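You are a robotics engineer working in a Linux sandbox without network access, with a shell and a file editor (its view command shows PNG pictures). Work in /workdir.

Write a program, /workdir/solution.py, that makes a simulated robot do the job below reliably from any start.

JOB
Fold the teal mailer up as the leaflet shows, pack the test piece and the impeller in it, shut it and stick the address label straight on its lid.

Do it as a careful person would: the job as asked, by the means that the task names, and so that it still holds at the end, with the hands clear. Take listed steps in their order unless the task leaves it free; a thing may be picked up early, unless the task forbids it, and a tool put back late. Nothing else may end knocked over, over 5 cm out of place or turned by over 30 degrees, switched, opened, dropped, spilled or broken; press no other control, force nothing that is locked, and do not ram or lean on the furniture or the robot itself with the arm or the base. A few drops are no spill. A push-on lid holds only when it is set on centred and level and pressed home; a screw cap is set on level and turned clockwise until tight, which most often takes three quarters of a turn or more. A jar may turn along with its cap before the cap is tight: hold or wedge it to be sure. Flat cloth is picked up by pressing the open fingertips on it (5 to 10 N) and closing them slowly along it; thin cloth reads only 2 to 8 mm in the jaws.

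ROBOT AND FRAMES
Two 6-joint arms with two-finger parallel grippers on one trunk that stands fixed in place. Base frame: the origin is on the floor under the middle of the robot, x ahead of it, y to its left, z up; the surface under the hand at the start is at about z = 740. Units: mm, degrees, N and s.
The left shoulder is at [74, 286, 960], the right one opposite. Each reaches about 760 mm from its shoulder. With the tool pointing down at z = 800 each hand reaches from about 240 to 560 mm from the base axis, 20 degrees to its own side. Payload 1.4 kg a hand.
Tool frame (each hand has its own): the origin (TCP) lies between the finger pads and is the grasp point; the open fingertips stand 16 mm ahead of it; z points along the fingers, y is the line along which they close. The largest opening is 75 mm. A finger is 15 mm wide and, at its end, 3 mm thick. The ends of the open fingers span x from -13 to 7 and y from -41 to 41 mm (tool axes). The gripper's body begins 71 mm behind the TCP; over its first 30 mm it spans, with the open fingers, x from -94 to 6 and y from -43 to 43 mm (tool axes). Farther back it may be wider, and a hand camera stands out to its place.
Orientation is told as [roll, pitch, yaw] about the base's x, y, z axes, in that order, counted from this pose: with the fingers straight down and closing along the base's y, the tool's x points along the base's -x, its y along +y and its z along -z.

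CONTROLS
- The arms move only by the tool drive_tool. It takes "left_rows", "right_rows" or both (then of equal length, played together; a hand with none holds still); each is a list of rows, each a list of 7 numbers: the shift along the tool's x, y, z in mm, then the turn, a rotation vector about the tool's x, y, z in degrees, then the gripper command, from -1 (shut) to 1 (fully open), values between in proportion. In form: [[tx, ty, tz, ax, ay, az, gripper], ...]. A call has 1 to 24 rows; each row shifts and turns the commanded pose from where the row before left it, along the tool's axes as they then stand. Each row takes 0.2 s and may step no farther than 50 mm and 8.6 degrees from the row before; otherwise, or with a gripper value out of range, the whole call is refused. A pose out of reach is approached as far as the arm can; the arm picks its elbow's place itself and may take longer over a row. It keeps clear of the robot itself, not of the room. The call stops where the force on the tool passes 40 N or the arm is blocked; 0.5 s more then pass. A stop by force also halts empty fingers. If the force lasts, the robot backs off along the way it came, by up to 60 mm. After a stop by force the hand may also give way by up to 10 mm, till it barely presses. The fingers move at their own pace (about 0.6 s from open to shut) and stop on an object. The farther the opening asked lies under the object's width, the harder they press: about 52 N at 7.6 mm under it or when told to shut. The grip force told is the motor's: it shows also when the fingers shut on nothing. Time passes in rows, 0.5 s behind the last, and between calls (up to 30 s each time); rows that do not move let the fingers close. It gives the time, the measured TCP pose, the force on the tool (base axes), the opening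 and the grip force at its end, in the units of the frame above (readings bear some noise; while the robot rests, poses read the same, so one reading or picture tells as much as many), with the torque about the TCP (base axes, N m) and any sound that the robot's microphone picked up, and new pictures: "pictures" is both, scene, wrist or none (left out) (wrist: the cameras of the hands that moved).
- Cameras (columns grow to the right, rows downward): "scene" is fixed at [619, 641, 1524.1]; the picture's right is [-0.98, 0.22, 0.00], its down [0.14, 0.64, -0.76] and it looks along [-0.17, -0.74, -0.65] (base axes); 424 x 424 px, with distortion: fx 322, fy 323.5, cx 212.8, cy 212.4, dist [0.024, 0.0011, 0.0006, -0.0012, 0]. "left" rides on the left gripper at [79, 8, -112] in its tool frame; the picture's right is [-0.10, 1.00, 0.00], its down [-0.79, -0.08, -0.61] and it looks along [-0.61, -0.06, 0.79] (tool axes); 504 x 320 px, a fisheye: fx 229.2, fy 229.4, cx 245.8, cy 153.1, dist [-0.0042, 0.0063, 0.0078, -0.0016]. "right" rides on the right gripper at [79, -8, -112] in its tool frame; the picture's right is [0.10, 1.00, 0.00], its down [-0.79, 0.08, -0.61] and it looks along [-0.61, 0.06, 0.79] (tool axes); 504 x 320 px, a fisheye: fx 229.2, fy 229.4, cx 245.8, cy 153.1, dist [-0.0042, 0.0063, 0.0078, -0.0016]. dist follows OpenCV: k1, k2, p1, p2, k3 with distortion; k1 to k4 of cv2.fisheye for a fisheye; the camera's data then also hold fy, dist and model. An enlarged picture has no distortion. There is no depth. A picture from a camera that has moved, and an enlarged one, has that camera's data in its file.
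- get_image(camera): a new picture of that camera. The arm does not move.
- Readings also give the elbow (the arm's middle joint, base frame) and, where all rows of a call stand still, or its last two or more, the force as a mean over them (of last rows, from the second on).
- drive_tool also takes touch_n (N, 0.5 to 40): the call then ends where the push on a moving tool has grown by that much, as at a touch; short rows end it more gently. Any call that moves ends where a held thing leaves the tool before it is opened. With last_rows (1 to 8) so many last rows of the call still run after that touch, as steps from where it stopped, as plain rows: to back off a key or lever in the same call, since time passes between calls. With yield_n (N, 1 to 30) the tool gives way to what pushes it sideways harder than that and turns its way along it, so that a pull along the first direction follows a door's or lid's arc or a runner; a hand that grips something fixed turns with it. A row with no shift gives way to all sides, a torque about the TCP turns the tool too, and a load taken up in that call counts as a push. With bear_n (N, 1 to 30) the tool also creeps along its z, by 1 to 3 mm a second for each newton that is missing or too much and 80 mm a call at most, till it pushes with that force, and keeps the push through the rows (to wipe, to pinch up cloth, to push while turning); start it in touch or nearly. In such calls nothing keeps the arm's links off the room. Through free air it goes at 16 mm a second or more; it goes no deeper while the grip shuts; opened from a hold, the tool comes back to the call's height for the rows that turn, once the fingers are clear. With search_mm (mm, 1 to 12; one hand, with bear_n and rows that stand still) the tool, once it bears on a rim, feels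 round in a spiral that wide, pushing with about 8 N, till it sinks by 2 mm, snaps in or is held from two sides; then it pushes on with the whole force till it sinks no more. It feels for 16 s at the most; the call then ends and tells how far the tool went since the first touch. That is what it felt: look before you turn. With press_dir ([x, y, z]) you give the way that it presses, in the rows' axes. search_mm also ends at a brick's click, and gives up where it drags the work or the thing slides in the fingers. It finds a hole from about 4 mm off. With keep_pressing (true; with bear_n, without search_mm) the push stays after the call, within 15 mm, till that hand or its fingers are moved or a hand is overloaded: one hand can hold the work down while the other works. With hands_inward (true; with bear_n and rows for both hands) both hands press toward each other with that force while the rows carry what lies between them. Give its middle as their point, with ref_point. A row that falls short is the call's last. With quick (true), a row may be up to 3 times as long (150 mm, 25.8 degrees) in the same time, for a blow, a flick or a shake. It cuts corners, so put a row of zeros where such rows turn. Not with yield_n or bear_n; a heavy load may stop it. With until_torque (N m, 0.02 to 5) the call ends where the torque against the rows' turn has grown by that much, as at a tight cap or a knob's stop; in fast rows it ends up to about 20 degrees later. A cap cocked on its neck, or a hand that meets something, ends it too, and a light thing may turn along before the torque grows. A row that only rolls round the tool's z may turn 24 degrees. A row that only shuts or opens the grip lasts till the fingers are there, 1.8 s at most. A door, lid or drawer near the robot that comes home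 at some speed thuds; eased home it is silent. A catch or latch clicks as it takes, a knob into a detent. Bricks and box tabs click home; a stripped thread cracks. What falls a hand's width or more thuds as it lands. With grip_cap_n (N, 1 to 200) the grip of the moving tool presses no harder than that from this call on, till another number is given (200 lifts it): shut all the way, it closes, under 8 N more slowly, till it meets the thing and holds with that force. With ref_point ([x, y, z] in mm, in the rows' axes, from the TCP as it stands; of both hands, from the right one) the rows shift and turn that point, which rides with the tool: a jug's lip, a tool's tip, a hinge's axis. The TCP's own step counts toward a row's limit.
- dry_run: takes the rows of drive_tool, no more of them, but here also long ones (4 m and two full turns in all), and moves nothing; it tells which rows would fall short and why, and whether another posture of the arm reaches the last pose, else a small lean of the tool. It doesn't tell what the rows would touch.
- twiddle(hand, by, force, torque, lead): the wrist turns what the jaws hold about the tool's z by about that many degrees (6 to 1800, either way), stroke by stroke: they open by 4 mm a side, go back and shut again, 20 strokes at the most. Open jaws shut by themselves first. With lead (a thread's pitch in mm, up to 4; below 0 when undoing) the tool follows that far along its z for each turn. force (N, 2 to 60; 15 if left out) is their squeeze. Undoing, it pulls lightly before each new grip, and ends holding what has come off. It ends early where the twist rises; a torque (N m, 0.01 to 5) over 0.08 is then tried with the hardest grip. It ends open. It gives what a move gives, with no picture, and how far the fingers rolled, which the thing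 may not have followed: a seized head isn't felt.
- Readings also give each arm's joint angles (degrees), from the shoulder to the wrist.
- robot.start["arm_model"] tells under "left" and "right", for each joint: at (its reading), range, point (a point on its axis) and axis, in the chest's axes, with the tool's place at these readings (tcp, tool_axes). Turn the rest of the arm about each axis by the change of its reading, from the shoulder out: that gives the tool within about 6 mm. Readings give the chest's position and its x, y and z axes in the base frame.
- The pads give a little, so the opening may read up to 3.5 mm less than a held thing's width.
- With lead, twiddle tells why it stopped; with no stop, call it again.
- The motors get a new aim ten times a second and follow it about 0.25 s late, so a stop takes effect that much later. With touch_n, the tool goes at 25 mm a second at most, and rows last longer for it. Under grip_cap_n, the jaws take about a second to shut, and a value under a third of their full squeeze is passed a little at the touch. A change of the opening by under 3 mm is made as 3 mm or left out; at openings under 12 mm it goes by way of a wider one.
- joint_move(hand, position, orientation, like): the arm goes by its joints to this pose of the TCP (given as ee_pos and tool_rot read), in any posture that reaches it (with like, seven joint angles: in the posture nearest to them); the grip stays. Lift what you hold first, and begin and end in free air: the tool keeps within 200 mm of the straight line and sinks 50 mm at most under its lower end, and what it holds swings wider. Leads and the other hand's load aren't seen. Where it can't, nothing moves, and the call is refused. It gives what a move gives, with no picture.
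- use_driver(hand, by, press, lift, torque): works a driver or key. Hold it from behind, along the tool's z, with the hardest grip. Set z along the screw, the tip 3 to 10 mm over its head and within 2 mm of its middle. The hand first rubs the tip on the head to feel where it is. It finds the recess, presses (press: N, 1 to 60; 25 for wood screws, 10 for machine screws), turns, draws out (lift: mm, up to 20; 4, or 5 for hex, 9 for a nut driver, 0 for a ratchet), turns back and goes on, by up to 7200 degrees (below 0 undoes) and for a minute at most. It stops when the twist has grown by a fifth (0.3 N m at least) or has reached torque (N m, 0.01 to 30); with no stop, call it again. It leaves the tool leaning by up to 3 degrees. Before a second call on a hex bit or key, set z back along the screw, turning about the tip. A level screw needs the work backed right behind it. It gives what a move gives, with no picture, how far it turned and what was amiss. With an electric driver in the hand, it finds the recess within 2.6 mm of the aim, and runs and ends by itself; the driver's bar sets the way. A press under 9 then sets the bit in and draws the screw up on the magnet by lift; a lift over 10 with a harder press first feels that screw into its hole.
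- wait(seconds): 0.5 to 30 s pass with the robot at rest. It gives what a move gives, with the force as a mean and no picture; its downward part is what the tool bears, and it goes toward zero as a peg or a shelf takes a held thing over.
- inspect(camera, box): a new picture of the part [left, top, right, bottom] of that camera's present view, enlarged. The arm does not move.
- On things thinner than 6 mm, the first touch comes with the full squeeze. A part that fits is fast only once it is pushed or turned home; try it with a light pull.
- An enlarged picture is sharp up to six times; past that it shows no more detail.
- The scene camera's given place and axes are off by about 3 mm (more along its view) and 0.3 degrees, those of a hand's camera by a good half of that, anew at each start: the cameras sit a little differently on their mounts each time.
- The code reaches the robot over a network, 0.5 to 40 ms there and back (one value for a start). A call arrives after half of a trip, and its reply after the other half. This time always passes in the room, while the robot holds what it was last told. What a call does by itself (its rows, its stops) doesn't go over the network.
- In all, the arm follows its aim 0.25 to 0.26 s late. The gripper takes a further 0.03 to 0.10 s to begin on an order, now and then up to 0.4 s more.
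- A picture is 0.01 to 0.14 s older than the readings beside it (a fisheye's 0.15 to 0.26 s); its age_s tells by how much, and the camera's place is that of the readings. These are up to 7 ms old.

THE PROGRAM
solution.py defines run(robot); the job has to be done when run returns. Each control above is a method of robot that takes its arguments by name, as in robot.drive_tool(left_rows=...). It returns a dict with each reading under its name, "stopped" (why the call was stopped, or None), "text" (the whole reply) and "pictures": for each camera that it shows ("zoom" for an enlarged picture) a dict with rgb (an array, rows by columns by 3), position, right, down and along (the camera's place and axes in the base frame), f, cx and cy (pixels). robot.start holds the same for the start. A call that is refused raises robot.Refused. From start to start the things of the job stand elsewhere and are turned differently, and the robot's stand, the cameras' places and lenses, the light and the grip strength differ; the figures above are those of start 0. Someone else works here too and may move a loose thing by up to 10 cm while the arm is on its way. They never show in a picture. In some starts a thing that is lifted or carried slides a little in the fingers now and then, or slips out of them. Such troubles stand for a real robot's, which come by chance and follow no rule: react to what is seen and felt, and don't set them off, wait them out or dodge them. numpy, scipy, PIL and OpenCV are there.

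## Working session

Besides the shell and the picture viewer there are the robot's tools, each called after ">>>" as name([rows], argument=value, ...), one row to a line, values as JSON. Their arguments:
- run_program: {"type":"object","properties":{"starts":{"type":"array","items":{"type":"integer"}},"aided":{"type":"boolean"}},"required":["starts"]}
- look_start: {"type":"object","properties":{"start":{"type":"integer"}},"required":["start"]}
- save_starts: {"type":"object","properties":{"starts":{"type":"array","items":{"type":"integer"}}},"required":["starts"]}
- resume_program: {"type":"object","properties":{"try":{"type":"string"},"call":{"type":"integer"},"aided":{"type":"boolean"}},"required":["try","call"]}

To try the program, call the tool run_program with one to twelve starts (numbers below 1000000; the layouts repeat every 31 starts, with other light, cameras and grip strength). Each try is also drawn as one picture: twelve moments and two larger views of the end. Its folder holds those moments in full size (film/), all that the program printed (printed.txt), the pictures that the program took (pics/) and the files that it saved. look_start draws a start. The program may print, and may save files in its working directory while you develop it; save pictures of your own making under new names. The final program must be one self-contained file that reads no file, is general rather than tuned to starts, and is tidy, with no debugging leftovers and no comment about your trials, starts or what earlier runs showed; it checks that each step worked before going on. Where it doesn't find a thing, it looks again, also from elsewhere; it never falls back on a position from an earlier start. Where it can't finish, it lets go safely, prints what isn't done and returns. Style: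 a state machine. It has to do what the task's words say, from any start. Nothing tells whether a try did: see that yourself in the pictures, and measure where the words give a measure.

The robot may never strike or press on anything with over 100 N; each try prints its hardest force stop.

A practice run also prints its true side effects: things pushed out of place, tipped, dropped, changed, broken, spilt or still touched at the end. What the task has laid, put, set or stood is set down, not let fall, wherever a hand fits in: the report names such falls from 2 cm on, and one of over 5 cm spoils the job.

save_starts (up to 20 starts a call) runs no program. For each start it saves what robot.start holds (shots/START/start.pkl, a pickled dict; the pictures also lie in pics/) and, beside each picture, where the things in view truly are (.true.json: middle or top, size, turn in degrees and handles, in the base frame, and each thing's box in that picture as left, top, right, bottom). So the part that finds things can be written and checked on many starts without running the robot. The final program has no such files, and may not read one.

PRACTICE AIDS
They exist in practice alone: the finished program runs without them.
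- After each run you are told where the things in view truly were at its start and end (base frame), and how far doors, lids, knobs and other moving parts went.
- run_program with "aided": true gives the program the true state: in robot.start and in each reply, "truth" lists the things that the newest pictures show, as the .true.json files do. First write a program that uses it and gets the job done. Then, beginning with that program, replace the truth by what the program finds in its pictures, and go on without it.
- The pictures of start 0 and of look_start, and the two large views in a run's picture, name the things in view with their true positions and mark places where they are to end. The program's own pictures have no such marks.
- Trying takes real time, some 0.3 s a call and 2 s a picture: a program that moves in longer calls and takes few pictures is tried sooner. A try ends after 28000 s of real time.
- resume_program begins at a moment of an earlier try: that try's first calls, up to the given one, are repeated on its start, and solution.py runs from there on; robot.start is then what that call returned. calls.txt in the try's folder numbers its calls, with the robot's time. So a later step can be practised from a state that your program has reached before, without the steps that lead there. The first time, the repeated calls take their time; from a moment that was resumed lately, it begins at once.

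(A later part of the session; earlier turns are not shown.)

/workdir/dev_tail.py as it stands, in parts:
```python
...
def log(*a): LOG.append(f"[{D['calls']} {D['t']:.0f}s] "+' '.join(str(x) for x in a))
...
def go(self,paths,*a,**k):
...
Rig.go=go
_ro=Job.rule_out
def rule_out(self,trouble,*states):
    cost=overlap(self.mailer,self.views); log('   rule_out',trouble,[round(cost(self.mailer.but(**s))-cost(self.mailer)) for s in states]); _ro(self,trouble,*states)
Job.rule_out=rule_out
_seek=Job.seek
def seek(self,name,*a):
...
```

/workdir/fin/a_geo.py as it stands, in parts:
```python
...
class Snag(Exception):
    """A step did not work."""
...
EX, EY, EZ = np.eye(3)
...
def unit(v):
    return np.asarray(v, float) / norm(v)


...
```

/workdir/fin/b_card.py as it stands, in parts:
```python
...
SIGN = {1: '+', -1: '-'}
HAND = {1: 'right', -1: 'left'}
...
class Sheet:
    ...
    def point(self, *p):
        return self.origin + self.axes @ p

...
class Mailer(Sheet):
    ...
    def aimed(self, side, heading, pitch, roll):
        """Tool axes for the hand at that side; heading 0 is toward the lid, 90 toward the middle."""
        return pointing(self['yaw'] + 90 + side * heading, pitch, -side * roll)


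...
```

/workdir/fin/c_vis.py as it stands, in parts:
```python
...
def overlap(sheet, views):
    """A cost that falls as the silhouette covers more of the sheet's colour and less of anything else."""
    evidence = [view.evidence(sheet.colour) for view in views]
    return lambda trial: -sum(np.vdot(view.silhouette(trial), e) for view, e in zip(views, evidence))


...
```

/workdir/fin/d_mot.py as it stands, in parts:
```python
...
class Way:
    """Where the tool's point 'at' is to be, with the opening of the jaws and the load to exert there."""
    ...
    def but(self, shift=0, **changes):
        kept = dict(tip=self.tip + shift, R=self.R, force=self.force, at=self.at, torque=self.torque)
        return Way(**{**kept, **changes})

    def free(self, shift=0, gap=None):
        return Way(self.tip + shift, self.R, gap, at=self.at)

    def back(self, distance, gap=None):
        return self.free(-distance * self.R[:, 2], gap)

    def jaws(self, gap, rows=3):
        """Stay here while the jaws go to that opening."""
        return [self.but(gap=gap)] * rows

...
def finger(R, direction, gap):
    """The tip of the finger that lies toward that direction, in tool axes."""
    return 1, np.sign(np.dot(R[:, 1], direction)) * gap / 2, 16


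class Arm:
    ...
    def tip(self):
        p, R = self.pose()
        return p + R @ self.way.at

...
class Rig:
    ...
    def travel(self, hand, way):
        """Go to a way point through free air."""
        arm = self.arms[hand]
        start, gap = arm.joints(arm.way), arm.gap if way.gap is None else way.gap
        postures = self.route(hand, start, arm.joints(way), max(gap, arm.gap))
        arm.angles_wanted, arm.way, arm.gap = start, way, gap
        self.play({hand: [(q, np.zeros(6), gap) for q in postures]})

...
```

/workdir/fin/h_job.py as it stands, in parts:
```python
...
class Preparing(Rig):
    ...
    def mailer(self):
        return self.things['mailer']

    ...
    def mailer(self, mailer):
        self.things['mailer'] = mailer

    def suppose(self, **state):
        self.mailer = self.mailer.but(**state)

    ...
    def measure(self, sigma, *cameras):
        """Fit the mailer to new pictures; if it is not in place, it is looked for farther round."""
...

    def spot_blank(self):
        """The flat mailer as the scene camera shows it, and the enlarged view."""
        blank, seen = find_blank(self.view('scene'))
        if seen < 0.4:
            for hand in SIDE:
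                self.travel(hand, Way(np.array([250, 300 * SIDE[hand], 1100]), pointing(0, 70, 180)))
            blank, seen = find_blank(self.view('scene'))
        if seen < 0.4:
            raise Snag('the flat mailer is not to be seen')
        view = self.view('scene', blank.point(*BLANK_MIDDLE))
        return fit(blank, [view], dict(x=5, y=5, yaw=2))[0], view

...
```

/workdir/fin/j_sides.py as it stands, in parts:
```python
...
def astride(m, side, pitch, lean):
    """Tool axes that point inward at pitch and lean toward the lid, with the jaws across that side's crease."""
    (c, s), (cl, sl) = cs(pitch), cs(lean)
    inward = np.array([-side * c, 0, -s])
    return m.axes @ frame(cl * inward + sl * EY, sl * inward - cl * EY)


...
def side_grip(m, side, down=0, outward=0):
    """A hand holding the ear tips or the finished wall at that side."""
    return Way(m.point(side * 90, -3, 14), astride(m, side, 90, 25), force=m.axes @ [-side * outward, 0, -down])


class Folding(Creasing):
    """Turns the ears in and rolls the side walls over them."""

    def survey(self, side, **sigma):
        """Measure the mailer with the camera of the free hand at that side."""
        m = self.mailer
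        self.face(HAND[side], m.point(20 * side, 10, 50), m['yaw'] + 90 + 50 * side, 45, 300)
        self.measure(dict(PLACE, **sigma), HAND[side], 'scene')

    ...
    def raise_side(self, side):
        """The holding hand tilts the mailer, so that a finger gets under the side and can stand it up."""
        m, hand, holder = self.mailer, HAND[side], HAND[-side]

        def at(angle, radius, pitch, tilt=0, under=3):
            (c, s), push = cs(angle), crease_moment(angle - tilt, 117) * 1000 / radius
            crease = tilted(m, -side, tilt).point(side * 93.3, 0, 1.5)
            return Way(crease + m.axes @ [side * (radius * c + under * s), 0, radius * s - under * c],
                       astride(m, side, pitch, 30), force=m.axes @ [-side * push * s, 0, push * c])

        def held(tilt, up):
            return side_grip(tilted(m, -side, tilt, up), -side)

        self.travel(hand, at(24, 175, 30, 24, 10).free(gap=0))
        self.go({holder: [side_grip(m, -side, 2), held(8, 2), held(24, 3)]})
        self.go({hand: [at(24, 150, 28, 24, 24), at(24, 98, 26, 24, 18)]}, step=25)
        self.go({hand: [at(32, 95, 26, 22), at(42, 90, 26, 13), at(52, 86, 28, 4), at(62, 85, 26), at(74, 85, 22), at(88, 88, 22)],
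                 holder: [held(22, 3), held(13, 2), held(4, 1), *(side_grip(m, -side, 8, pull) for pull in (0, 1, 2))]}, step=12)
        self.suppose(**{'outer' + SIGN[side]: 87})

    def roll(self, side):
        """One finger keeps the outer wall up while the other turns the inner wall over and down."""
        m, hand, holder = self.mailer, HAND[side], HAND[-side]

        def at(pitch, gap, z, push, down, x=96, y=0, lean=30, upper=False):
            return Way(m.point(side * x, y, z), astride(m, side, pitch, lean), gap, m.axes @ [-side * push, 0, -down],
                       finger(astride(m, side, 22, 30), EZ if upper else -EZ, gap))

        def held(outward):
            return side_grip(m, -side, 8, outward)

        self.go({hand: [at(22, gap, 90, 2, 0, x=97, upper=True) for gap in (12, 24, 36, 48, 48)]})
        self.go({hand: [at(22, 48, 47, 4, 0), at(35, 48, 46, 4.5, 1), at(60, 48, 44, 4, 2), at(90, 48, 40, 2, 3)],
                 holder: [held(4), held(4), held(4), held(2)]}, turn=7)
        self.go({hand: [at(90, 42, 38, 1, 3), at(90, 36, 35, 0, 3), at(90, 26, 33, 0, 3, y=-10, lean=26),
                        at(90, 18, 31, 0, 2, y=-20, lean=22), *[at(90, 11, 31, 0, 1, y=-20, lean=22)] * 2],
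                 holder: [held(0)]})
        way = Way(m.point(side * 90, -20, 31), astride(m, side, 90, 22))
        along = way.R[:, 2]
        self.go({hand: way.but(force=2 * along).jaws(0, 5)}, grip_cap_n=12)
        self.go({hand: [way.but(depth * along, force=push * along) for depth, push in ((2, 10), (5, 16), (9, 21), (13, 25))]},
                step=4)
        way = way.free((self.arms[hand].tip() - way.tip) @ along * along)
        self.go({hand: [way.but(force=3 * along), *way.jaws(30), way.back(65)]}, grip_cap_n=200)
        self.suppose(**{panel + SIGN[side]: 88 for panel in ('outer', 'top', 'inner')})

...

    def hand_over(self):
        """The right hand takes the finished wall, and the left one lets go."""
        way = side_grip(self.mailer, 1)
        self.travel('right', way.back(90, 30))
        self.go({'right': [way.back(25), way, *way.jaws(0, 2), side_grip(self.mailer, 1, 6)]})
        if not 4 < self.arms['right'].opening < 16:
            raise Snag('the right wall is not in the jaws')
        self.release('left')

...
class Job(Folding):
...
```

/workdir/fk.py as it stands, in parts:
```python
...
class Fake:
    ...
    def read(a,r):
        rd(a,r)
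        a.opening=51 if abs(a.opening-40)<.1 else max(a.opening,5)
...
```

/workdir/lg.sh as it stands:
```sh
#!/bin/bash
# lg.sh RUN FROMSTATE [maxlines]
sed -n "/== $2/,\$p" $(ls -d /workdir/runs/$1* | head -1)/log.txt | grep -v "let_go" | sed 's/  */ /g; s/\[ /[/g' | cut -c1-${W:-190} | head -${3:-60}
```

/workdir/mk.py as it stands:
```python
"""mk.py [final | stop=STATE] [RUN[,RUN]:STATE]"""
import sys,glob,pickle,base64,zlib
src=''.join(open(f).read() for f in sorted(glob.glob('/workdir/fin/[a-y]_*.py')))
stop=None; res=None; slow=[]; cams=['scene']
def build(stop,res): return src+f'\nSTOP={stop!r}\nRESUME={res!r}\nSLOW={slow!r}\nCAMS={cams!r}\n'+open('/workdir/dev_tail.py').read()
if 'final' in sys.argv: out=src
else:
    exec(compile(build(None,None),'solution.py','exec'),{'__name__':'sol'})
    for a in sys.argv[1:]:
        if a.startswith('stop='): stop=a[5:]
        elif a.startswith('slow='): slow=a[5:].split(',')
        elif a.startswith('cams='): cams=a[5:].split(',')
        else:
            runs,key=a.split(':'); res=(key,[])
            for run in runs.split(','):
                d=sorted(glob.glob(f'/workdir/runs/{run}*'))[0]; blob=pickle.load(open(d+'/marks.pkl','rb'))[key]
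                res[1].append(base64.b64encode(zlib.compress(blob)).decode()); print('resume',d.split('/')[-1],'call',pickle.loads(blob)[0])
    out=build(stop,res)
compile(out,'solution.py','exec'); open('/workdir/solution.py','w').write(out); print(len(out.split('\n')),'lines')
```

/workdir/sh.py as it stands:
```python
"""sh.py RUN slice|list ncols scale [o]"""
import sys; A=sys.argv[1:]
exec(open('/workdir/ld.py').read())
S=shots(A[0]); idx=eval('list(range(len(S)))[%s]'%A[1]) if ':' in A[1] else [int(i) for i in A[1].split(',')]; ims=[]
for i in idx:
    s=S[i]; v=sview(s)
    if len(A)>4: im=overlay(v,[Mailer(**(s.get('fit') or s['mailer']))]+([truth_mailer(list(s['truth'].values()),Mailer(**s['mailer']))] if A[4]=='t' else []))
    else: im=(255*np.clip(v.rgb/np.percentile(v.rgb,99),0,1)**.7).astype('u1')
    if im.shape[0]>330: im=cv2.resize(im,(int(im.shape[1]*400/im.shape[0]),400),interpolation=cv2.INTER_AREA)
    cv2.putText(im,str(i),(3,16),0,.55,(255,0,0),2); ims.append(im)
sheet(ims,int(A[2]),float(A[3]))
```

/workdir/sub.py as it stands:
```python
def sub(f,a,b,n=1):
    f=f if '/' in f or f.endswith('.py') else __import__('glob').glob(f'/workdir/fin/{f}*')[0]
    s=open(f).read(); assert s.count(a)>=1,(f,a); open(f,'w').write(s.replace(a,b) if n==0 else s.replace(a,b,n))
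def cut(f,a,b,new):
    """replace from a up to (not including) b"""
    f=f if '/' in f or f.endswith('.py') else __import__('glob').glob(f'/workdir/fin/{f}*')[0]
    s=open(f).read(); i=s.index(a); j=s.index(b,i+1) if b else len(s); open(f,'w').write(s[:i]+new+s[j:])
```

>>> resume_program(try="071_start0", call=246, aided=true)

```text
start 0: the program ran to its end; ended at 579 s after 42 calls; force stops 0; side effects: none; picture: runs/072_start0/film.png
truly, at the start (base frame, mm): teal mailer middle [487.0, -158.0, 741.0], turned 99.0 degrees; test piece middle [434.0, 111.0, 749.0], turned 162.0 degrees; teal mailer inside top [483.0, -158.0, 743.0], turned 99.0 degrees; impeller middle [428.0, 209.0, 749.0], turned -119.0 degrees; address label middle [477.0, -477.0, 815.0], turned -125.0 degrees; teal mailer lid middle [315.0, -185.0, 741.0], turned to -0.0 degrees (shut 90.0, open 0.0); teal mailer back wall middle [400.0, -172.0, 741.0], turned to -0.0 degrees (shut 90.0, open 0.0); teal mailer left lid wing middle [331.0, -289.0, 741.0], turned to 0.0 degrees (shut 90.0, open 0.0); teal mailer tuck flap middle [233.0, -198.0, 741.0], turned to -0.0 degrees (shut 90.0, open 0.0); teal mailer left back ear middle [420.0, -285.0, 741.0], turned to 0.0 degrees (shut 90.0, open 0.0); teal mailer right lid wing middle [298.0, -81.0, 741.0], turned to 0.0 degrees (shut 90.0, open 0.0); teal mailer right back ear middle [384.0, -58.0, 741.0], turned to 0.0 degrees (shut 90.0, open 0.0); teal mailer left outer wall middle [507.0, -281.0, 741.0], turned to -0.0 degrees (shut 90.0, open 0.0); teal mailer right inner wall middle [457.0, 34.0, 741.0], turned to 0.0 degrees (shut 90.0, open 0.0); teal mailer right wall top middle [462.0, 0.0, 741.0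], turned to 0.0 degrees (shut 90.0, open 0.0); teal mailer right outer wall middle [468.0, -34.0, 741.0], turned to -0.0 degrees (shut 90.0, open 0.0)
truly, at the end (base frame, mm): teal mailer middle [441.0, 39.0, 741.0], turned -90.0 degrees; test piece middle [546.0, 381.0, 749.0], turned -81.0 degrees; teal mailer inside top [445.0, 39.0, 743.0], turned -90.0 degrees; impeller middle [423.0, 440.0, 749.0], turned -98.0 degrees; address label middle [477.0, -477.0, 815.0], turned -125.0 degrees; teal mailer left front ear middle [386.0, 129.0, 781.0], turned to 90.2 degrees (shut 90.0, open 0.0); teal mailer left lid wing middle [502.0, 144.0, 860.0], turned to -0.6 degrees (shut 90.0, open 0.0); teal mailer left back ear middle [474.0, 129.0, 772.0], turned to 90.3 degrees (shut 90.0, open 0.0); teal mailer left outer wall middle [442.0, 164.0, 744.0], turned to 5.4 degrees (shut 90.0, open 0.0); teal mailer left wall top middle [442.0, 199.0, 748.0], turned to 0.8 degrees (shut 90.0, open 0.0); teal mailer front wall middle [365.0, 40.0, 766.0], turned to 51.1 degrees (shut 90.0, open 0.0); teal mailer lid middle [501.0, 39.0, 859.0], turned to -0.6 degrees (shut 90.0, open 0.0); teal mailer left inner wall middle [442.0, 233.0, 752.0], turned to 0.9 degrees (shut 90.0, open 0.0); teal mailer back wall middle [499.0, 39.0, 773.0], turned to 88.6 degrees (shut 90.0, open 0.0); teal mailer tuck flap middle [505.0, 39.0, 942.0], turned to -0.9 degrees (shut 90.0, open 0.0); teal mailer right front ear middle [385.0, -50.0, 781.0], turned to 90.2 degrees (shut 90.0, open 0.0)
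truly, parts that move: teal mailer lid turns from 90 (shut) to 0 (open) degrees: -0 at the start, -1.8 to -0 on the way, -0.6 at the end; teal mailer back wall turns from 90 (shut) to 0 (open) degrees: -0 at the start, -0 to 92.4 on the way, 88.6 at the end; teal mailer left lid wing turns from 90 (shut) to 0 (open) degrees: 0 at the start, -0.7 to 0.2 on the way, -0.6 at the end; teal mailer tuck flap turns from 90 (shut) to 0 (open) degrees: -0 at the start, -1.3 to -0 on the way, -0.9 at the end; teal mailer left back ear turns from 90 (shut) to 0 (open) degrees: 0 at the start, -32.9 to 172 on the way, 90.3 at the end; teal mailer right lid wing turns from 90 (shut) to 0 (open) degrees: 0 at the start, 0 to 0.3 on the way, 0.3 at the end; teal mailer right back ear turns from 90 (shut) to 0 (open) degrees: 0 at the start, -32.9 to 172 on the way, 89.3 at the end; teal mailer left outer wall turns from 90 (shut) to 0 (open) degrees: -0 at the start, -0 to 20.5 on the way, 5.4 at the end
close_side: the side has sprung open
```

```bash
cd /workdir; ./lg.sh 072 fold_ears1 130 
```

```text
[246 491s] == fold_ears1
[250 494s] fit [0, 1] seen 0.93 box 419,57,-92 tilt 0 err 1.8,-3.1,0.4 f=89/90 b=90/91 bE+=-32 fE-=90/92 bE-=90/92
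[254 510s] fold_ear:1458 r tip [46.2 51.8 31.5] err [-3.6 11.4 10.1] push [-0.6 1.8 0.3] gap 0.0
[256 515s] fold_ear:1460 r tip [100.6 -4.7 99. ] err [0.7 0.1 -2.8] push [1. -1.6 2.5] gap 0.0
[260 531s] fold_ear:1458 r tip [49.4 -44.3 21.4] err [-4.2 -10.9 -0.3] push [-0.1 -1.4 -0. ] gap 0.0
[262 536s] fold_ear:1460 r tip [133.8 -24.2 86.7] err [-0.5 -2.1 -1.1] push [0.6 0. 0.6] gap 0.0
[262 536s] end cpu 4 box 420,57,-92 tilt 0 err 0.8,-3.1,0.4 f=89/91 b=90 fE+=90/96 bE+=90/98 fE-=90/91 bE-=90/92
[262 536s] == close_side1
[266 540s] fit [2, 3] seen 0.95 box 420,57,-92 tilt 0 err 1.6,-2.9,0.5 f=89/91 b=90/91 fE+=90 bE+=90 fE-=90/91 bE-=90/91
[268 546s] raise_side:1518 l tip [-89.8 -0.1 17.2] err [-1.9 2.9 0.1] push [-0.3 -1.2 2.1] gap 2.2
[269 548s] raise_side:1519 r tip [179.9 -1.4 98.2] err [-1.6 -1.4 -2.5] push [1.6 -0.8 0.7] gap 0.0
[270 551s] raise_side:1520 r tip [93.5 -3.9 89.9] err [-5.9 -3.9 0.6] push [2.4 -1.7 1.1] gap 0.0
[270 551s] raise_side:1520 l tip [-90.7 -2.3 14.6] err [-0.7 0.7 0.6] push [2. 0.1 -8.3] gap 2.2
[273 552s] fit [4, 5] seen 0.85 box 421,60,-90 tilt 0 err 0.3,-4.4,-0.1 f=89/91 b=90 fE+=90/96 bE+=90/98 outer+=89/89 top+=0/5 inner+=0/4 fE-=90/91 bE-=90/92 outer-=0/7
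[273 552s] rule_out the side has not come up [17144, 8340]
[274 554s] roll:1535 r tip [91.9 -1.5 91.5] err [-5.1 -1.5 1.5] push [0.9 -1. -0.1] gap 48.5
[275 558s] roll:1536 r tip [91.9 1.1 42.4] err [-4.1 1.1 2.4] push [-1.4 -0.2 -2.7] gap 48.7
[275 558s] roll:1536 l tip [-89. -1. 13.8] err [1. 2. -0.2] push [1.8 -0.8 -6.7] gap 2.3
[276 560s] roll:1538 r tip [88.4 -1.9 37.4] err [-7.6 18.1 6.4] push [1. -2.9 1.3] gap 15.2
[276 560s] roll:1538 l tip [-90.3 -1.3 13.8] err [-0.3 1.7 -0.2] push [-0.1 -0.7 -7.2] gap 2.3
[277 562s] roll:1543 r tip [83.2 -1.6 37.8] err [-6.8 18.4 6.8] push [1. -2.2 0.6] gap 15.4
[278 564s] roll:1544 r tip [82.8 10.5 12.6] err [-7.2 25.6 -6.3] push [0.8 5.5 -17.2] gap 15.8
[279 567s] roll:1547 r tip [89.1 -33.3 61.4] err [-0.9 0.4 -3.5] push [0.5 -0.8 2. ] gap 29.8
[280 569s] STOP stopped in row 5 (right hand): the held thing left the tool; the commanded pose is now the measured one
[284 572s] fit [6, 7] seen 0.69 box 420,53,-89 tilt 2 err 1.0,3.0,0.4 f=89/90 b=86/91 lid=5/-2 fE+=90 bE+=90 outer+=87 top+=88 inner+=88/64 fE-=90/90 bE-=90/90 outer-=0/7
[284 572s] rule_out the side has sprung open [-1577, 949]
[284 572s] end cpu 5 box 420,53,-89 tilt 2 err 1.0,3.0,0.4 f=89/90 b=86/91 lid=5/-2 fE+=90 bE+=90 outer+=87 top+=88 inner+=88/64 fE-=90/90 bE-=90/90 outer-=0/7
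[284 572s] PRINT close_side: the side has sprung open
```

```bash
cd /workdir; python3 mk.py 072:close_side1 slow=roll cams=right; grep -l "roll1" runs/0[3-5]*/printed.txt | tail -3; f=$(grep -l "roll1" runs/0[3-5]*/printed.txt | tail -1); sed -n '/roll1/,/raise2/p' $f | cut -c1-230 | head -30
```

```text
resume 072_start0 call 262
1738 lines
runs/044_start22/printed.txt
runs/047_start22/printed.txt
runs/048_start22/printed.txt
== mark roll1 call 110
  ODD {"right joints allow a turn about the tool's z of": [80.0, -160.0]}
  ODD {'taken': ''}
  t=216 box [428.0, 63.0, 741.0] -87.0 tilt 0 front=88 back=85 fear+=90 bear+=90 outer+=90 top+=76 inner+=104 fear-=91 bear-=91 outer-=1 top-=1
  ODD {"right joints allow a turn about the tool's z of": [80.0, -160.0]}
  ODD {"left joints allow a turn about the tool's z of": [150.0, -90.0]}
  ODD {"left joints allow a turn about the tool's z of": [150.0, -90.0]}
  ODD {'taken': ''}
  t=221 box [428.0, 63.0, 742.0] -87.0 tilt 0 front=83 back=85 fear+=90 bear+=90 outer+=90 top+=76 inner+=104 wing+=-1 fear-=91 bear-=83 outer-=1 top-=1
== mark swap1 call 116
  ODD {"left joints allow a turn about the tool's z of": [110.0, -130.0]}
  ODD {"right joints allow a turn about the tool's z of": [80.0, -160.0]}
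  ODD {'taken': ''}
  t=225 box [427.0, 60.0, 760.0] -87.0 tilt 11 front=83 back=85 fear+=90 bear+=90 outer+=90 top+=76 inner+=104 wing+=-1 outer-=1 top-=1
  ODD {"left joints allow a turn about the tool's z of": [130.0, -110.0]}
  ODD {"left joints allow a turn about the tool's z of": [170.0, -70.0], "right joints allow a turn about the tool's z of": [80.0, -160.0]}
    l tip [-96.7  -2.3  89.8] err [ 2.7 -2.3  0.5] rot [ 0.1 -0.4 -0.8] push [ 0.9 -0.1 -0.2] gap 0.0
    r tip [93.1 -1.6 15.6] err [3.1 1.4 1.6] rot [-0.1 -0.6 -0.7] push [-2.7  0.5 -9.1] gap 8.4
  ODD {'taken': ''}
  t=230 box [429.0, 55.0, 742.0] -88.0 tilt 0 front=83 fear+=90 bear+=90 outer+=90 top+=77 inner+=103 fear-=91 bear-=89 outer-=84 top-=5 inner-=4
== mark raise2 call 122
```

>>> resume_program(try="072_start0", call=262, aided=true)

```text
start 0: the program ran to its end; ended at 598 s after 78 calls; force stops 0; side effects: none; picture: runs/073_start0/film.png
truly, at the start (base frame, mm): teal mailer middle [487.0, -158.0, 741.0], turned 99.0 degrees; test piece middle [434.0, 111.0, 749.0], turned 162.0 degrees; teal mailer inside top [483.0, -158.0, 743.0], turned 99.0 degrees; impeller middle [428.0, 209.0, 749.0], turned -119.0 degrees; address label middle [477.0, -477.0, 815.0], turned -125.0 degrees; teal mailer lid middle [315.0, -185.0, 741.0], turned to -0.0 degrees (shut 90.0, open 0.0); teal mailer back wall middle [400.0, -172.0, 741.0], turned to -0.0 degrees (shut 90.0, open 0.0); teal mailer left lid wing middle [331.0, -289.0, 741.0], turned to 0.0 degrees (shut 90.0, open 0.0); teal mailer tuck flap middle [233.0, -198.0, 741.0], turned to -0.0 degrees (shut 90.0, open 0.0); teal mailer left back ear middle [420.0, -285.0, 741.0], turned to 0.0 degrees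 (shut 90.0, open 0.0); teal mailer right lid wing middle [298.0, -81.0, 741.0], turned to 0.0 degrees (shut 90.0, open 0.0); teal mailer right back ear middle [384.0, -58.0, 741.0], turned to 0.0 degrees (shut 90.0, open 0.0); teal mailer left outer wall middle [507.0, -281.0, 741.0], turned to -0.0 degrees (shut 90.0, open 0.0); teal mailer right inner wall middle [457.0, 34.0, 741.0], turned to 0.0 degrees (shut 90.0, open 0.0); teal mailer right wall top middle [462.0, 0.0, 741.0], turned to 0.0 degrees (shut 90.0, open 0.0); teal mailer right outer wall middle [468.0, -34.0, 741.0], turned to -0.0 degrees (shut 90.0, open 0.0)
truly, at the end (base frame, mm): teal mailer middle [434.0, 37.0, 741.0], turned -90.0 degrees; test piece middle [546.0, 381.0, 749.0], turned -81.0 degrees; teal mailer inside top [438.0, 37.0, 743.0], turned -90.0 degrees; impeller middle [423.0, 440.0, 749.0], turned -98.0 degrees; address label middle [477.0, -477.0, 815.0], turned -125.0 degrees; teal mailer left front ear middle [379.0, 127.0, 781.0], turned to 90.0 degrees (shut 90.0, open 0.0); teal mailer left lid wing middle [492.0, 142.0, 860.0], turned to -0.6 degrees (shut 90.0, open 0.0); teal mailer left back ear middle [466.0, 127.0, 772.0], turned to 90.0 degrees (shut 90.0, open 0.0); teal mailer left outer wall middle [435.0, 162.0, 745.0], turned to 5.6 degrees (shut 90.0, open 0.0); teal mailer left wall top middle [435.0, 196.0, 748.0], turned to 0.8 degrees (shut 90.0, open 0.0); teal mailer lid middle [492.0, 37.0, 859.0], turned to -0.6 degrees (shut 90.0, open 0.0); teal mailer front wall middle [358.0, 37.0, 766.0], turned to 51.1 degrees (shut 90.0, open 0.0); teal mailer left inner wall middle [435.0, 230.0, 752.0], turned to 0.9 degrees (shut 90.0, open 0.0);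 teal mailer back wall middle [491.0, 37.0, 773.0], turned to 89.8 degrees (shut 90.0, open 0.0); teal mailer tuck flap middle [493.0, 37.0, 942.0], turned to -0.9 degrees (shut 90.0, open 0.0); teal mailer right front ear middle [378.0, -53.0, 781.0], turned to 90.1 degrees (shut 90.0, open 0.0)
truly, parts that move: teal mailer lid turns from 90 (shut) to 0 (open) degrees: -0 at the start, -2.1 to -0 on the way, -0.6 at the end; teal mailer back wall turns from 90 (shut) to 0 (open) degrees: -0 at the start, -0 to 91.1 on the way, 89.8 at the end; teal mailer left lid wing turns from 90 (shut) to 0 (open) degrees: 0 at the start, -0.7 to 0 on the way, -0.6 at the end; teal mailer tuck flap turns from 90 (shut) to 0 (open) degrees: -0 at the start, -1.2 to -0 on the way, -0.9 at the end; teal mailer left back ear turns from 90 (shut) to 0 (open) degrees: 0 at the start, 0 to 93.5 on the way, 90 at the end; teal mailer right lid wing turns from 90 (shut) to 0 (open) degrees: 0 at the start, 0 to 0.3 on the way, 0.3 at the end; teal mailer right back ear turns from 90 (shut) to 0 (open) degrees: 0 at the start, -32.7 to 172 on the way, 89.3 at the end; teal mailer left outer wall turns from 90 (shut) to 0 (open) degrees: -0 at the start, -0 to 20.9 on the way, 5.6 at the end
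close_side: the side has sprung open
```

```bash
cd /workdir; ./lg.sh 073 close_side1 130 | sed -n '14,$p' | grep -v " l tip" | sed 's/ err [-0-9.,]* f=.*outer+/ outer+/; s/fE-=.*//'
```

```text
[279 556s] shot 6 box 420,59,-91 tilt 1 outer+=89/90 top+=0/6 inner+=0/5 
[280 557s] roll:1535.3 r tip [92.2 -1.4 92.7] err [-4.8 -1.4 2.7] push [0.9 -1.1 0. ] gap 47.9
[281 557s] shot 7 box 420,59,-91 tilt 1 outer+=89/90 top+=0/5 inner+=0/5 
[282 558s] roll:1535.4 r tip [92.2 -1.5 92.8] err [-4.8 -1.5 2.8] push [0.9 -1.1 -0.2] gap 47.9
[283 558s] shot 8 box 420,59,-91 tilt 1 outer+=89/90 top+=0/5 inner+=0/5 
[284 559s] roll:1536.0 r tip [95.6 3.3 52. ] err [-0.4 3.3 5. ] push [-4.8 0.1 -1.6] gap 48.0
[285 559s] shot 9 box 422,61,-89 tilt 0 outer+=89/91 top+=0/18 inner+=0/13 
[286 560s] roll:1536.1 r tip [94.5 3.4 50.5] err [-1.5 3.4 4.5] push [-3.9 -0.6 -1.6] gap 48.0
[287 560s] shot 10 box 422,61,-88 tilt 0 outer+=89/91 top+=0/38 inner+=0/13 
[288 562s] roll:1536.2 r tip [93. 3.9 50.1] err [-3. 3.9 6.1] push [-3.6 -0.3 -2.7] gap 48.1
[289 562s] shot 11 box 422,61,-88 tilt 0 outer+=89/91 top+=0/70 inner+=0/11 
[290 563s] roll:1536.3 r tip [91.5 3.9 44.4] err [-4.5 3.9 4.4] push [-1.6 -0.1 -3.7] gap 48.2
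[291 563s] shot 12 box 422,61,-88 tilt 0 outer+=89/91 top+=0/99 inner+=0/20 
[292 565s] roll:1538.0 r tip [91. 3.6 41.9] err [-5. 3.6 3.9] push [-0.6 0.1 -4.3] gap 42.4
[293 565s] shot 13 box 422,62,-88 tilt 0 outer+=89/91 top+=0/99 inner+=0/27 
[294 566s] roll:1538.1 r tip [92. 3.8 37.9] err [-4. 3.8 2.9] push [0.3 -0.1 -3.6] gap 33.8
[295 566s] shot 14 box 422,62,-88 tilt 0 outer+=89/91 top+=0/99 inner+=0/39 
[296 567s] roll:1538.2 r tip [90.6 -1. 35.2] err [-5.4 9. 2.2] push [0.4 -1.1 -2.5] gap 26.3
[297 567s] shot 15 box 421,62,-89 tilt 0 outer+=89/90 top+=0/98 inner+=0/52 
[298 568s] roll:1538.3 r tip [89.2 -4. 35. ] err [-6.8 16. 4. ] push [0.6 -2. -0.7] gap 18.7
[299 568s] shot 16 box 420,62,-89 tilt 0 outer+=89/89 top+=0/96 inner+=0/66 
[300 570s] roll:1538.4 r tip [88.1 -5.6 35.4] err [-7.9 14.4 4.4] push [1.2 -2.3 1.3] gap 14.2
[301 570s] shot 17 box 420,62,-90 tilt 0 outer+=89/90 top+=0/77 inner+=0/93 
[302 571s] roll:1538.5 r tip [88.2 -5.6 35.3] err [-7.8 14.4 4.3] push [1.2 -2.3 1.4] gap 14.0
[303 571s] shot 18 box 419,62,-90 tilt 0 outer+=89/89 top+=0/77 inner+=0/93 
[304 571s] roll:1543.0 r tip [83.3 -5.1 35.6] err [-6.7 14.9 4.6] push [1.1 -1.7 0.7] gap 14.2
[305 571s] shot 19 box 419,62,-90 tilt 0 outer+=89/89 top+=0/77 inner+=0/93 
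[306 572s] roll:1543.1 r tip [83.4 -5.3 35.5] err [-6.6 14.7 4.5] push [1. -1.6 0.5] gap 14.2
[307 572s] shot 20 box 419,62,-90 tilt 0 outer+=89/89 top+=0/77 inner+=0/93 
[308 573s] roll:1543.2 r tip [83.4 -5.3 35.5] err [-6.6 14.7 4.5] push [1. -1.6 0.5] gap 14.2
[309 573s] shot 21 box 419,62,-90 tilt 0 outer+=89/89 top+=0/77 inner+=0/94 
[310 574s] roll:1543.3 r tip [83.4 -5.3 35.5] err [-6.6 14.7 4.5] push [1. -1.6 0.5] gap 14.2
[311 574s] shot 22 box 419,62,-90 tilt 0 outer+=89/89 top+=0/77 inner+=0/94 
[312 575s] roll:1543.4 r tip [83.4 -5.5 35.4] err [-6.6 14.5 4.4] push [1. -1.6 0.5] gap 14.2
[313 575s] shot 23 box 419,62,-90 tilt 0 outer+=89/89 top+=0/77 inner+=0/94 
[314 576s] roll:1544.0 r tip [84.2 -4.1 35.8] err [-5.8 15.1 6.6] push [0.5 2. -8. ] gap 14.0
[315 576s] shot 24 box 419,62,-90 tilt 0 outer+=89/89 top+=0/77 inner+=0/94 
[316 577s] roll:1544.1 r tip [83.9 -3.7 34.8] err [-6.1 14.4 8.4] push [0.1 5. -14.5] gap 14.3
[317 577s] shot 25 box 419,62,-90 tilt 0 outer+=89/89 top+=0/76 inner+=0/94 
[318 578s] roll:1544.2 r tip [82.7 -1.9 31.1] err [-7.3 14.7 8.4] push [-0.1 7.4 -20.3] gap 14.8
[319 578s] shot 26 box 419,62,-90 tilt 0 outer+=89/90 top+=0/75 inner+=0/95 
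[320 579s] roll:1544.3 r tip [83.2 8. 9.5] err [-6.8 23.1 -9.4] push [1.1 5.3 -16.2] gap 14.2
[321 579s] shot 27 box 421,62,-89 tilt 0 outer+=89/90 top+=0/70 inner+=0/105 
[322 581s] roll:1547.0 r tip [86.2 6.9 8.2] err [-3.8 15.5 5.4] push [-0.1 -1. -3.2] gap 8.5
[323 581s] shot 28 box 421,62,-89 tilt 0 outer+=89/90 top+=0/70 inner+=0/111 
[324 582s] roll:1547.1 r tip [84.2 0.7 7.9] err [-5.8 9.3 5. ] push [0.3 -0.9 -0.7] gap 30.5
[325 582s] shot 29 box 421,62,-88 tilt 0 outer+=89/89 top+=0/72 inner+=0/95 
[326 583s] roll:1547.2 r tip [84. 0.7 7.9] err [-6. 9.3 5. ] push [0.3 -0.8 -0.7] gap 30.5
[327 583s] shot 30 box 421,62,-88 tilt 0 outer+=89/89 top+=0/72 inner+=0/95 
[328 584s] roll:1547.3 r tip [84. 0.7 7.9] err [-6. 9.3 5. ] push [0.3 -0.8 -0.7] gap 30.5
[329 584s] shot 31 box 421,62,-88 tilt 0 outer+=89/89 top+=0/72 inner+=0/95 
[330 585s] roll:1547.4 r tip [88.6 -31.5 61.6] err [-1.4 1.5 -1.4] push [0.2 -0.4 0.7] gap 30.5
[331 585s] shot 32 box 421,61,-89 tilt 0 outer+=89/80 top+=0/57 inner+=0/65 
[332 588s] STOP stopped in row 6 (right hand): the held thing left the tool; the commanded pose is now the measured one
[336 590s] fit [33, 34] seen 0.67 box 416,50,-90 tilt 3 outer+=88 top+=88 inner+=88/66 
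[336 590s] rule_out the side has sprung open [-12, 1633]
[336 590s] end cpu 9 box 416,50,-90 tilt 3 outer+=88 top+=88 inner+=88/66 
[336 590s] PRINT close_side: the side has sprung open
```

```bash
cd /workdir; for f in $(grep -l "roll1" runs/0[3-5]*/printed.txt | tail -6 | head -4); do echo $f; grep -v ODD $f | sed -n '/mark raise1/,/mark roll1/p' | cut -c1-200 | sed 's/fear-=.*//; s/front=.*bear+=[0-9]*//; s/  */ /g' | head -20; done
```

```text
runs/037_start22/printed.txt
== mark raise1 call 76
 l tip [-94.4 -2.2 91.8] err [ 2.6 -2.2 1.8] rot [-0.1 -0.4 -1.1] push [1.4 0.6 0. ] gap 47.6
 t=165 box [386.0, -9.0, 741.0] -90.0 tilt 0 front=91 back=77 outer+=1 top+=1 
 l tip [-94.9 2.3 48.5] err [1.1 2.3 4.5] rot [ 0.3 -0.8 0.2] push [ 6.1 2.1 -6.4] gap 47.6
 t=167 box [387.0, -10.0, 741.0] -90.0 tilt 0 front=91 back=77 outer+=1 
 l tip [-93.2 3.2 41.9] err [2.8 3.2 1.9] rot [ 0.6 -0.8 0.2] push [ 1.7 -0.5 -2.4] gap 47.6
 t=169 box [387.0, -10.0, 741.0] -90.0 tilt 0 front=91 back=78 outer+=1 
 l tip [-92.5 3.8 28.9] err [3.5 3.8 3.9] rot [ 1.1 -0.7 -0. ] push [-0.2 -0. -4.1] gap 34.2
 t=170 box [386.0, -12.0, 741.0] -91.0 tilt 0 front=90 back=78 outer+=1 top+=1 
 l tip [-92.9 2.9 27.1] err [3.1 2.9 2.1] rot [ 0.9 -0.4 -0.8] push [-0.1 -0.1 -1.1] gap 8.2
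 t=173 box [386.0, -12.0, 742.0] -91.0 tilt 0 front=90 back=79 outer+=1 top+=1 
 t=175 box [386.0, -11.0, 741.0] -90.0 tilt 0 front=90 back=79 top+=1 
 t=175 box [386.0, -11.0, 741.0] -90.0 tilt 0 front=90 back=79 top+=1 
== mark roll1 call 90
runs/038_start22/printed.txt
== mark raise1 call 76
 l tip [-92. 2.7 25.2] err [4. 2.7 0.2] rot [ 0.8 -0.8 -0. ] push [-0.7 -0.9 1. ] gap 12.0
 t=172 box [386.0, -11.0, 741.0] -90.0 tilt 0 front=90 back=78 outer+=1 top+=1 
== mark roll1 call 82
runs/041_start22/printed.txt
runs/044_start22/printed.txt
== mark raise1 call 97
 ! arm 9 body 39 joint 4 {'right': array([384.7, -87. , 780. ]), 'left': array([381.4, 99. , 750. ])}
 r tip [89.8 -7.6 31.3] err [-6.2 -7.6 -8.7] rot [-2.3 1.8 0.5] push [-0.1 -1.2 2.6] gap 47.6
 t=202 box [375.0, 4.0, 745.0] -92.0 tilt 2 outer+=3 top+=40 
 r tip [97.5 -8.9 17. ] err [ 1.5 -8.9 -8. ] rot [-2.6 -0. 0.6] push [ 0.6 -0.5 1.1] gap 35.8
 t=203 box [377.0, 6.0, 742.0] -90.0 tilt 0 outer+=3 top+=40 inner+=-1 
 r tip [97.5 -2.3 22. ] err [ 1.5 -2.3 -3. ] rot [-0.8 -0.2 0.3] push [ 0.2 -0.6 1.9] gap 12.0
 t=204 box [377.0, 6.0, 742.0] -90.0 tilt 1 outer+=3 top+=40 inner+=-1 
 r tip [98.2 -2.2 22. ] err [ 2.2 -2.2 -3. ] rot [-0.8 -0.4 0.6] push [-0. -0.5 1.6] gap 2.0
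 t=206 box [377.0, 6.0, 742.0] -90.0 tilt 1 outer+=3 top+=40 inner+=-1 
== mark roll1 call 106
```

```bash
cd /workdir; python3 sh.py 073 12,15,16,17,26,27,29,32 4 0.8
```

```text
(no output)
```

View /workdir/pics/m.png

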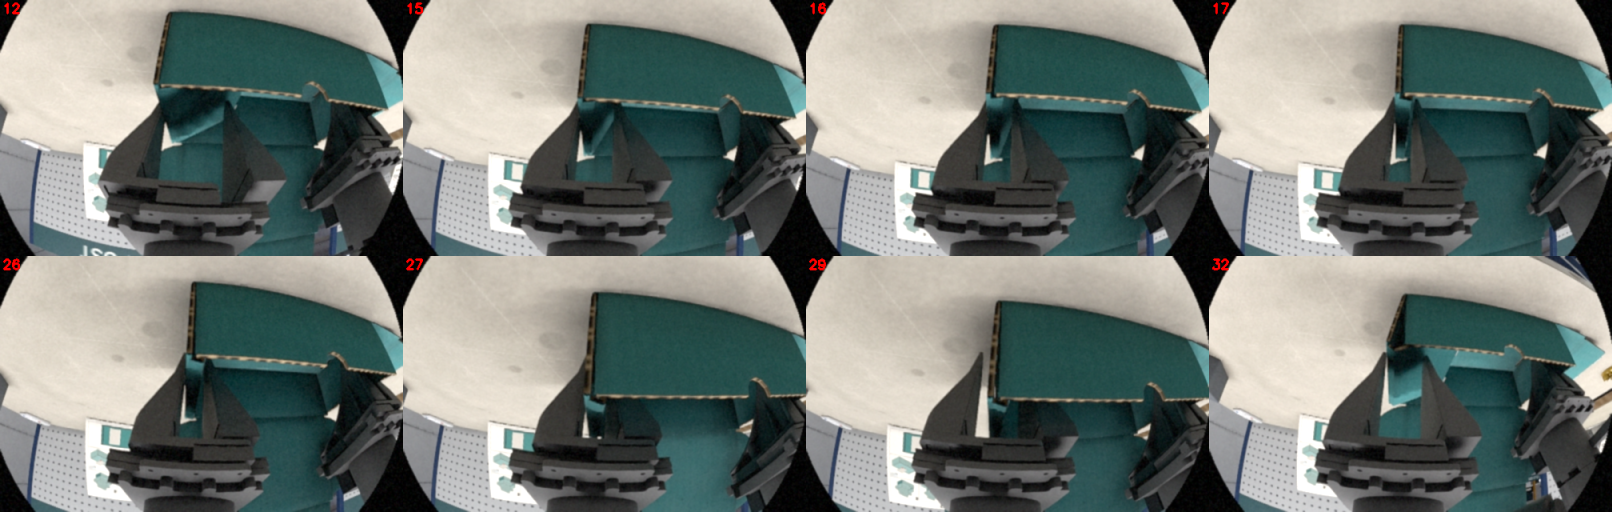

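```bash
cd /workdir; cat > /tmp/e.py <<'E'
exec(open('/workdir/sub.py').read())
cut('j_','    def roll(self','    def hand_over','''    def roll(self, side, again):
        """One finger keeps the outer wall up while the other turns the inner wall over and down."""
        m, hand, holder = self.mailer, HAND[side], HAND[-side]

        def at(pitch, gap, z, push, down, x=96, y=0, lean=30, upper=False):
            return Way(m.point(side * x, y, z), astride(m, side, pitch, lean), gap, m.axes @ [-side * push, 0, -down],
                       finger(astride(m, side, 22, 30), EZ if upper else -EZ, gap))

        def held(outward):
            return side_grip(m, -side, 8, outward)

        if again:
            self.travel(hand, at(24, 48, 45, 0, 0, x=190))
            self.go({hand: [at(24, 48, 30, 0, 0, x=145), at(22, 48, 36, 2, 0, x=124), at(22, 48, 44, 3, 0, x=108)]}, step=12)
        else:
            self.go({hand: [at(22, gap, 90, 2, 0, x=97, upper=True) for gap in (12, 24, 36, 48, 48)]})
        self.go({hand: [at(22, 48, 47, 4, 0), at(35, 48, 46, 4.5, 1), at(60, 48, 44, 4, 2, y=-6),
                        at(90, 48, 40, 2, 3, y=-14, lean=26), at(90, 42, 38, 1, 3, y=-16, lean=24),
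                        *(at(90, gap, z, 0, down, y=-16, lean=22) for gap, z, down in ((36, 35, 3), (26, 33, 2), (18, 31, 0)))],
                 holder: [held(pull) for pull in (4, 4, 4, 2, 0)]}, turn=7)
        way = Way(m.point(side * 90, -16, 31), astride(m, side, 90, 22))
        along = way.R[:, 2]
        self.go({hand: way.jaws(11, 2) + way.jaws(0, 4)})
        self.go({hand: [way.but(depth * along, force=push * along)
                        for depth, push in ((0, 2), (0, 2), (0, 2), (2, 10), (5, 16), (9, 21), (13, 25))]}, step=4, grip_cap_n=12)
        way = way.free((self.arms[hand].tip() - way.tip) @ along * along)
        self.go({hand: [way.but(force=3 * along), *way.jaws(30), way.back(65)]}, grip_cap_n=200)
        self.suppose(**side_wall(side, 90, 80, 100))

    def seat(self, side):
        """Press on the wall's top till its tabs click into the floor."""
        m, hand = self.mailer, HAND[side]
        way = Way(m.point(side * 90, 0, 66), m.aimed(side, 20, 75, 270))
        self.travel(hand, way.free(40 * EZ, 0))
        self.go({hand: [way.free(5 * EZ)]})
        for push in (8, 14, 20, 26):
            self.go({hand: [way.but(force=push * unit(way.R[:, 2] - 0.5 * EZ))]})
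            if 'click' in self.heard or self.arms[hand].tip()[2] < way.tip[2] - 8:
                break
        self.go({hand: [way, way.free(45 * EZ)]})

    def close_side(self, side):
        self.heard = ''
        self.survey(side, front=3, back=4, lid=3, flap=3)
        self.raise_side(side)
        self.measure(dict(x=4, y=4, yaw=2, back=3, **{'outer' + SIGN[side]: 4}), HAND[side], 'scene')
        if self.rather(side_wall(side, 10, 0, 0), side_wall(side, 15, 60, 10)):
            raise Snag('the side has not come up')
        for attempt in range(4):
            self.roll(side, attempt > 0)
            self.survey(side, back=3, lid=3)
            if not self.rather(side_wall(side, 50, 55, 62)):
                self.seat(side)
            if 'click' in self.heard:
                return self.suppose(**side_wall(side, 90, 90, 90))
            self.suppose(**side_wall(side, 50, 55, 62))
        raise Snag(f'the {HAND[side]} wall does not click home')

''')
sub('j_','class Folding',"""def side_wall(side, *angles):
    return {panel + SIGN[side]: angle for panel, angle in zip(('outer', 'top', 'inner'), angles)}


class Folding""")
sub('j_',"self.suppose(**{'outer' + SIGN[side]: 87})","self.suppose(**side_wall(side, 88, 5, 4))")
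cut('h_','    def rule_out','    def spot_blank','''    def rather(self, *states):
        """Whether the last pictures agree better with one of those other states."""
        cost = overlap(self.mailer, self.views)
        return min(cost(self.mailer.but(**state)) for state in states) < cost(self.mailer)

''')
cut('dev_tail.py','_ro=Job.rule_out','_seek=Job.seek','''_ro=Job.rather
def rather(self,*states):
    cost=overlap(self.mailer,self.views); log('   rather',[round(cost(self.mailer.but(**s))-cost(self.mailer)) for s in states]); return _ro(self,*states)
Job.rather=rather
''')
sub('fk.py','Job.rule_out','Job.rather')
E
python3 /tmp/e.py; python3 mk.py 072:close_side1
```

```text
resume 072_start0 call 262
1746 lines
```

>>> resume_program(try="072_start0", call=262, aided=true)

```text
start 0: the program ran to its end; ended at 632 s after 52 calls; force stops 0; side effects: none; picture: runs/074_start0/film.png
truly, at the start (base frame, mm): teal mailer middle [487.0, -158.0, 741.0], turned 99.0 degrees; test piece middle [434.0, 111.0, 749.0], turned 162.0 degrees; teal mailer inside top [483.0, -158.0, 743.0], turned 99.0 degrees; impeller middle [428.0, 209.0, 749.0], turned -119.0 degrees; address label middle [477.0, -477.0, 815.0], turned -125.0 degrees; teal mailer lid middle [315.0, -185.0, 741.0], turned to -0.0 degrees (shut 90.0, open 0.0); teal mailer back wall middle [400.0, -172.0, 741.0], turned to -0.0 degrees (shut 90.0, open 0.0); teal mailer left lid wing middle [331.0, -289.0, 741.0], turned to 0.0 degrees (shut 90.0, open 0.0); teal mailer tuck flap middle [233.0, -198.0, 741.0], turned to -0.0 degrees (shut 90.0, open 0.0); teal mailer left back ear middle [420.0, -285.0, 741.0], turned to 0.0 degrees (shut 90.0, open 0.0); teal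 mailer right lid wing middle [298.0, -81.0, 741.0], turned to 0.0 degrees (shut 90.0, open 0.0); teal mailer right back ear middle [384.0, -58.0, 741.0], turned to 0.0 degrees (shut 90.0, open 0.0); teal mailer left outer wall middle [507.0, -281.0, 741.0], turned to -0.0 degrees (shut 90.0, open 0.0); teal mailer right inner wall middle [457.0, 34.0, 741.0], turned to 0.0 degrees (shut 90.0, open 0.0); teal mailer right wall top middle [462.0, 0.0, 741.0], turned to 0.0 degrees (shut 90.0, open 0.0); teal mailer right outer wall middle [468.0, -34.0, 741.0], turned to -0.0 degrees (shut 90.0, open 0.0)
truly, at the end (base frame, mm): teal mailer middle [426.0, 59.0, 741.0], turned -89.0 degrees; test piece middle [546.0, 381.0, 749.0], turned -81.0 degrees; teal mailer inside top [430.0, 59.0, 743.0], turned -89.0 degrees; impeller middle [423.0, 440.0, 749.0], turned -98.0 degrees; address label middle [477.0, -477.0, 815.0], turned -125.0 degrees; teal mailer right wall top middle [427.0, -31.0, 805.0], turned to 83.3 degrees (shut 90.0, open 0.0); teal mailer left wall top middle [425.0, 149.0, 805.0], turned to 82.4 degrees (shut 90.0, open 0.0); teal mailer left lid wing middle [484.0, 165.0, 860.0], turned to -0.6 degrees (shut 90.0, open 0.0); teal mailer right front ear middle [395.0, -32.0, 772.0], turned to 89.6 degrees (shut 90.0, open 0.0); teal mailer right inner wall middle [427.0, -28.0, 774.0], turned to 96.0 degrees (shut 90.0, open 0.0); teal mailer right outer wall middle [427.0, -35.0, 773.0], turned to 89.6 degrees (shut 90.0, open 0.0); teal mailer left inner wall middle [425.0, 145.0, 774.0], turned to 96.9 degrees (shut 90.0, open 0.0); teal mailer left outer wall middle [425.0, 152.0, 773.0], turned to 89.6 degrees (shut 90.0, open 0.0); teal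 mailer right lid wing middle [486.0, -46.0, 860.0], turned to 0.2 degrees (shut 90.0, open 0.0); teal mailer lid middle [485.0, 59.0, 859.0], turned to -1.4 degrees (shut 90.0, open 0.0); teal mailer front wall middle [369.0, 58.0, 773.0], turned to 89.2 degrees (shut 90.0, open 0.0)
truly, parts that move: teal mailer lid turns from 90 (shut) to 0 (open) degrees: -0 at the start, -1.4 to -0 on the way, -1.4 at the end; teal mailer back wall turns from 90 (shut) to 0 (open) degrees: -0 at the start, -0 to 91.1 on the way, 89.6 at the end; teal mailer left lid wing turns from 90 (shut) to 0 (open) degrees: 0 at the start, -0.6 to 0 on the way, -0.6 at the end; teal mailer tuck flap turns from 90 (shut) to 0 (open) degrees: -0 at the start, -1.2 to -0 on the way, -0.9 at the end; teal mailer left back ear turns from 90 (shut) to 0 (open) degrees: 0 at the start, 0 to 92.2 on the way, 89.9 at the end; teal mailer right lid wing turns from 90 (shut) to 0 (open) degrees: 0 at the start, 0 to 0.3 on the way, 0.2 at the end; teal mailer right back ear turns from 90 (shut) to 0 (open) degrees: 0 at the start, 0 to 97.6 on the way, 89.8 at the end; teal mailer left outer wall turns from 90 (shut) to 0 (open) degrees: -0 at the start, -0 to 90.4 on the way, 89.6 at the end
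```

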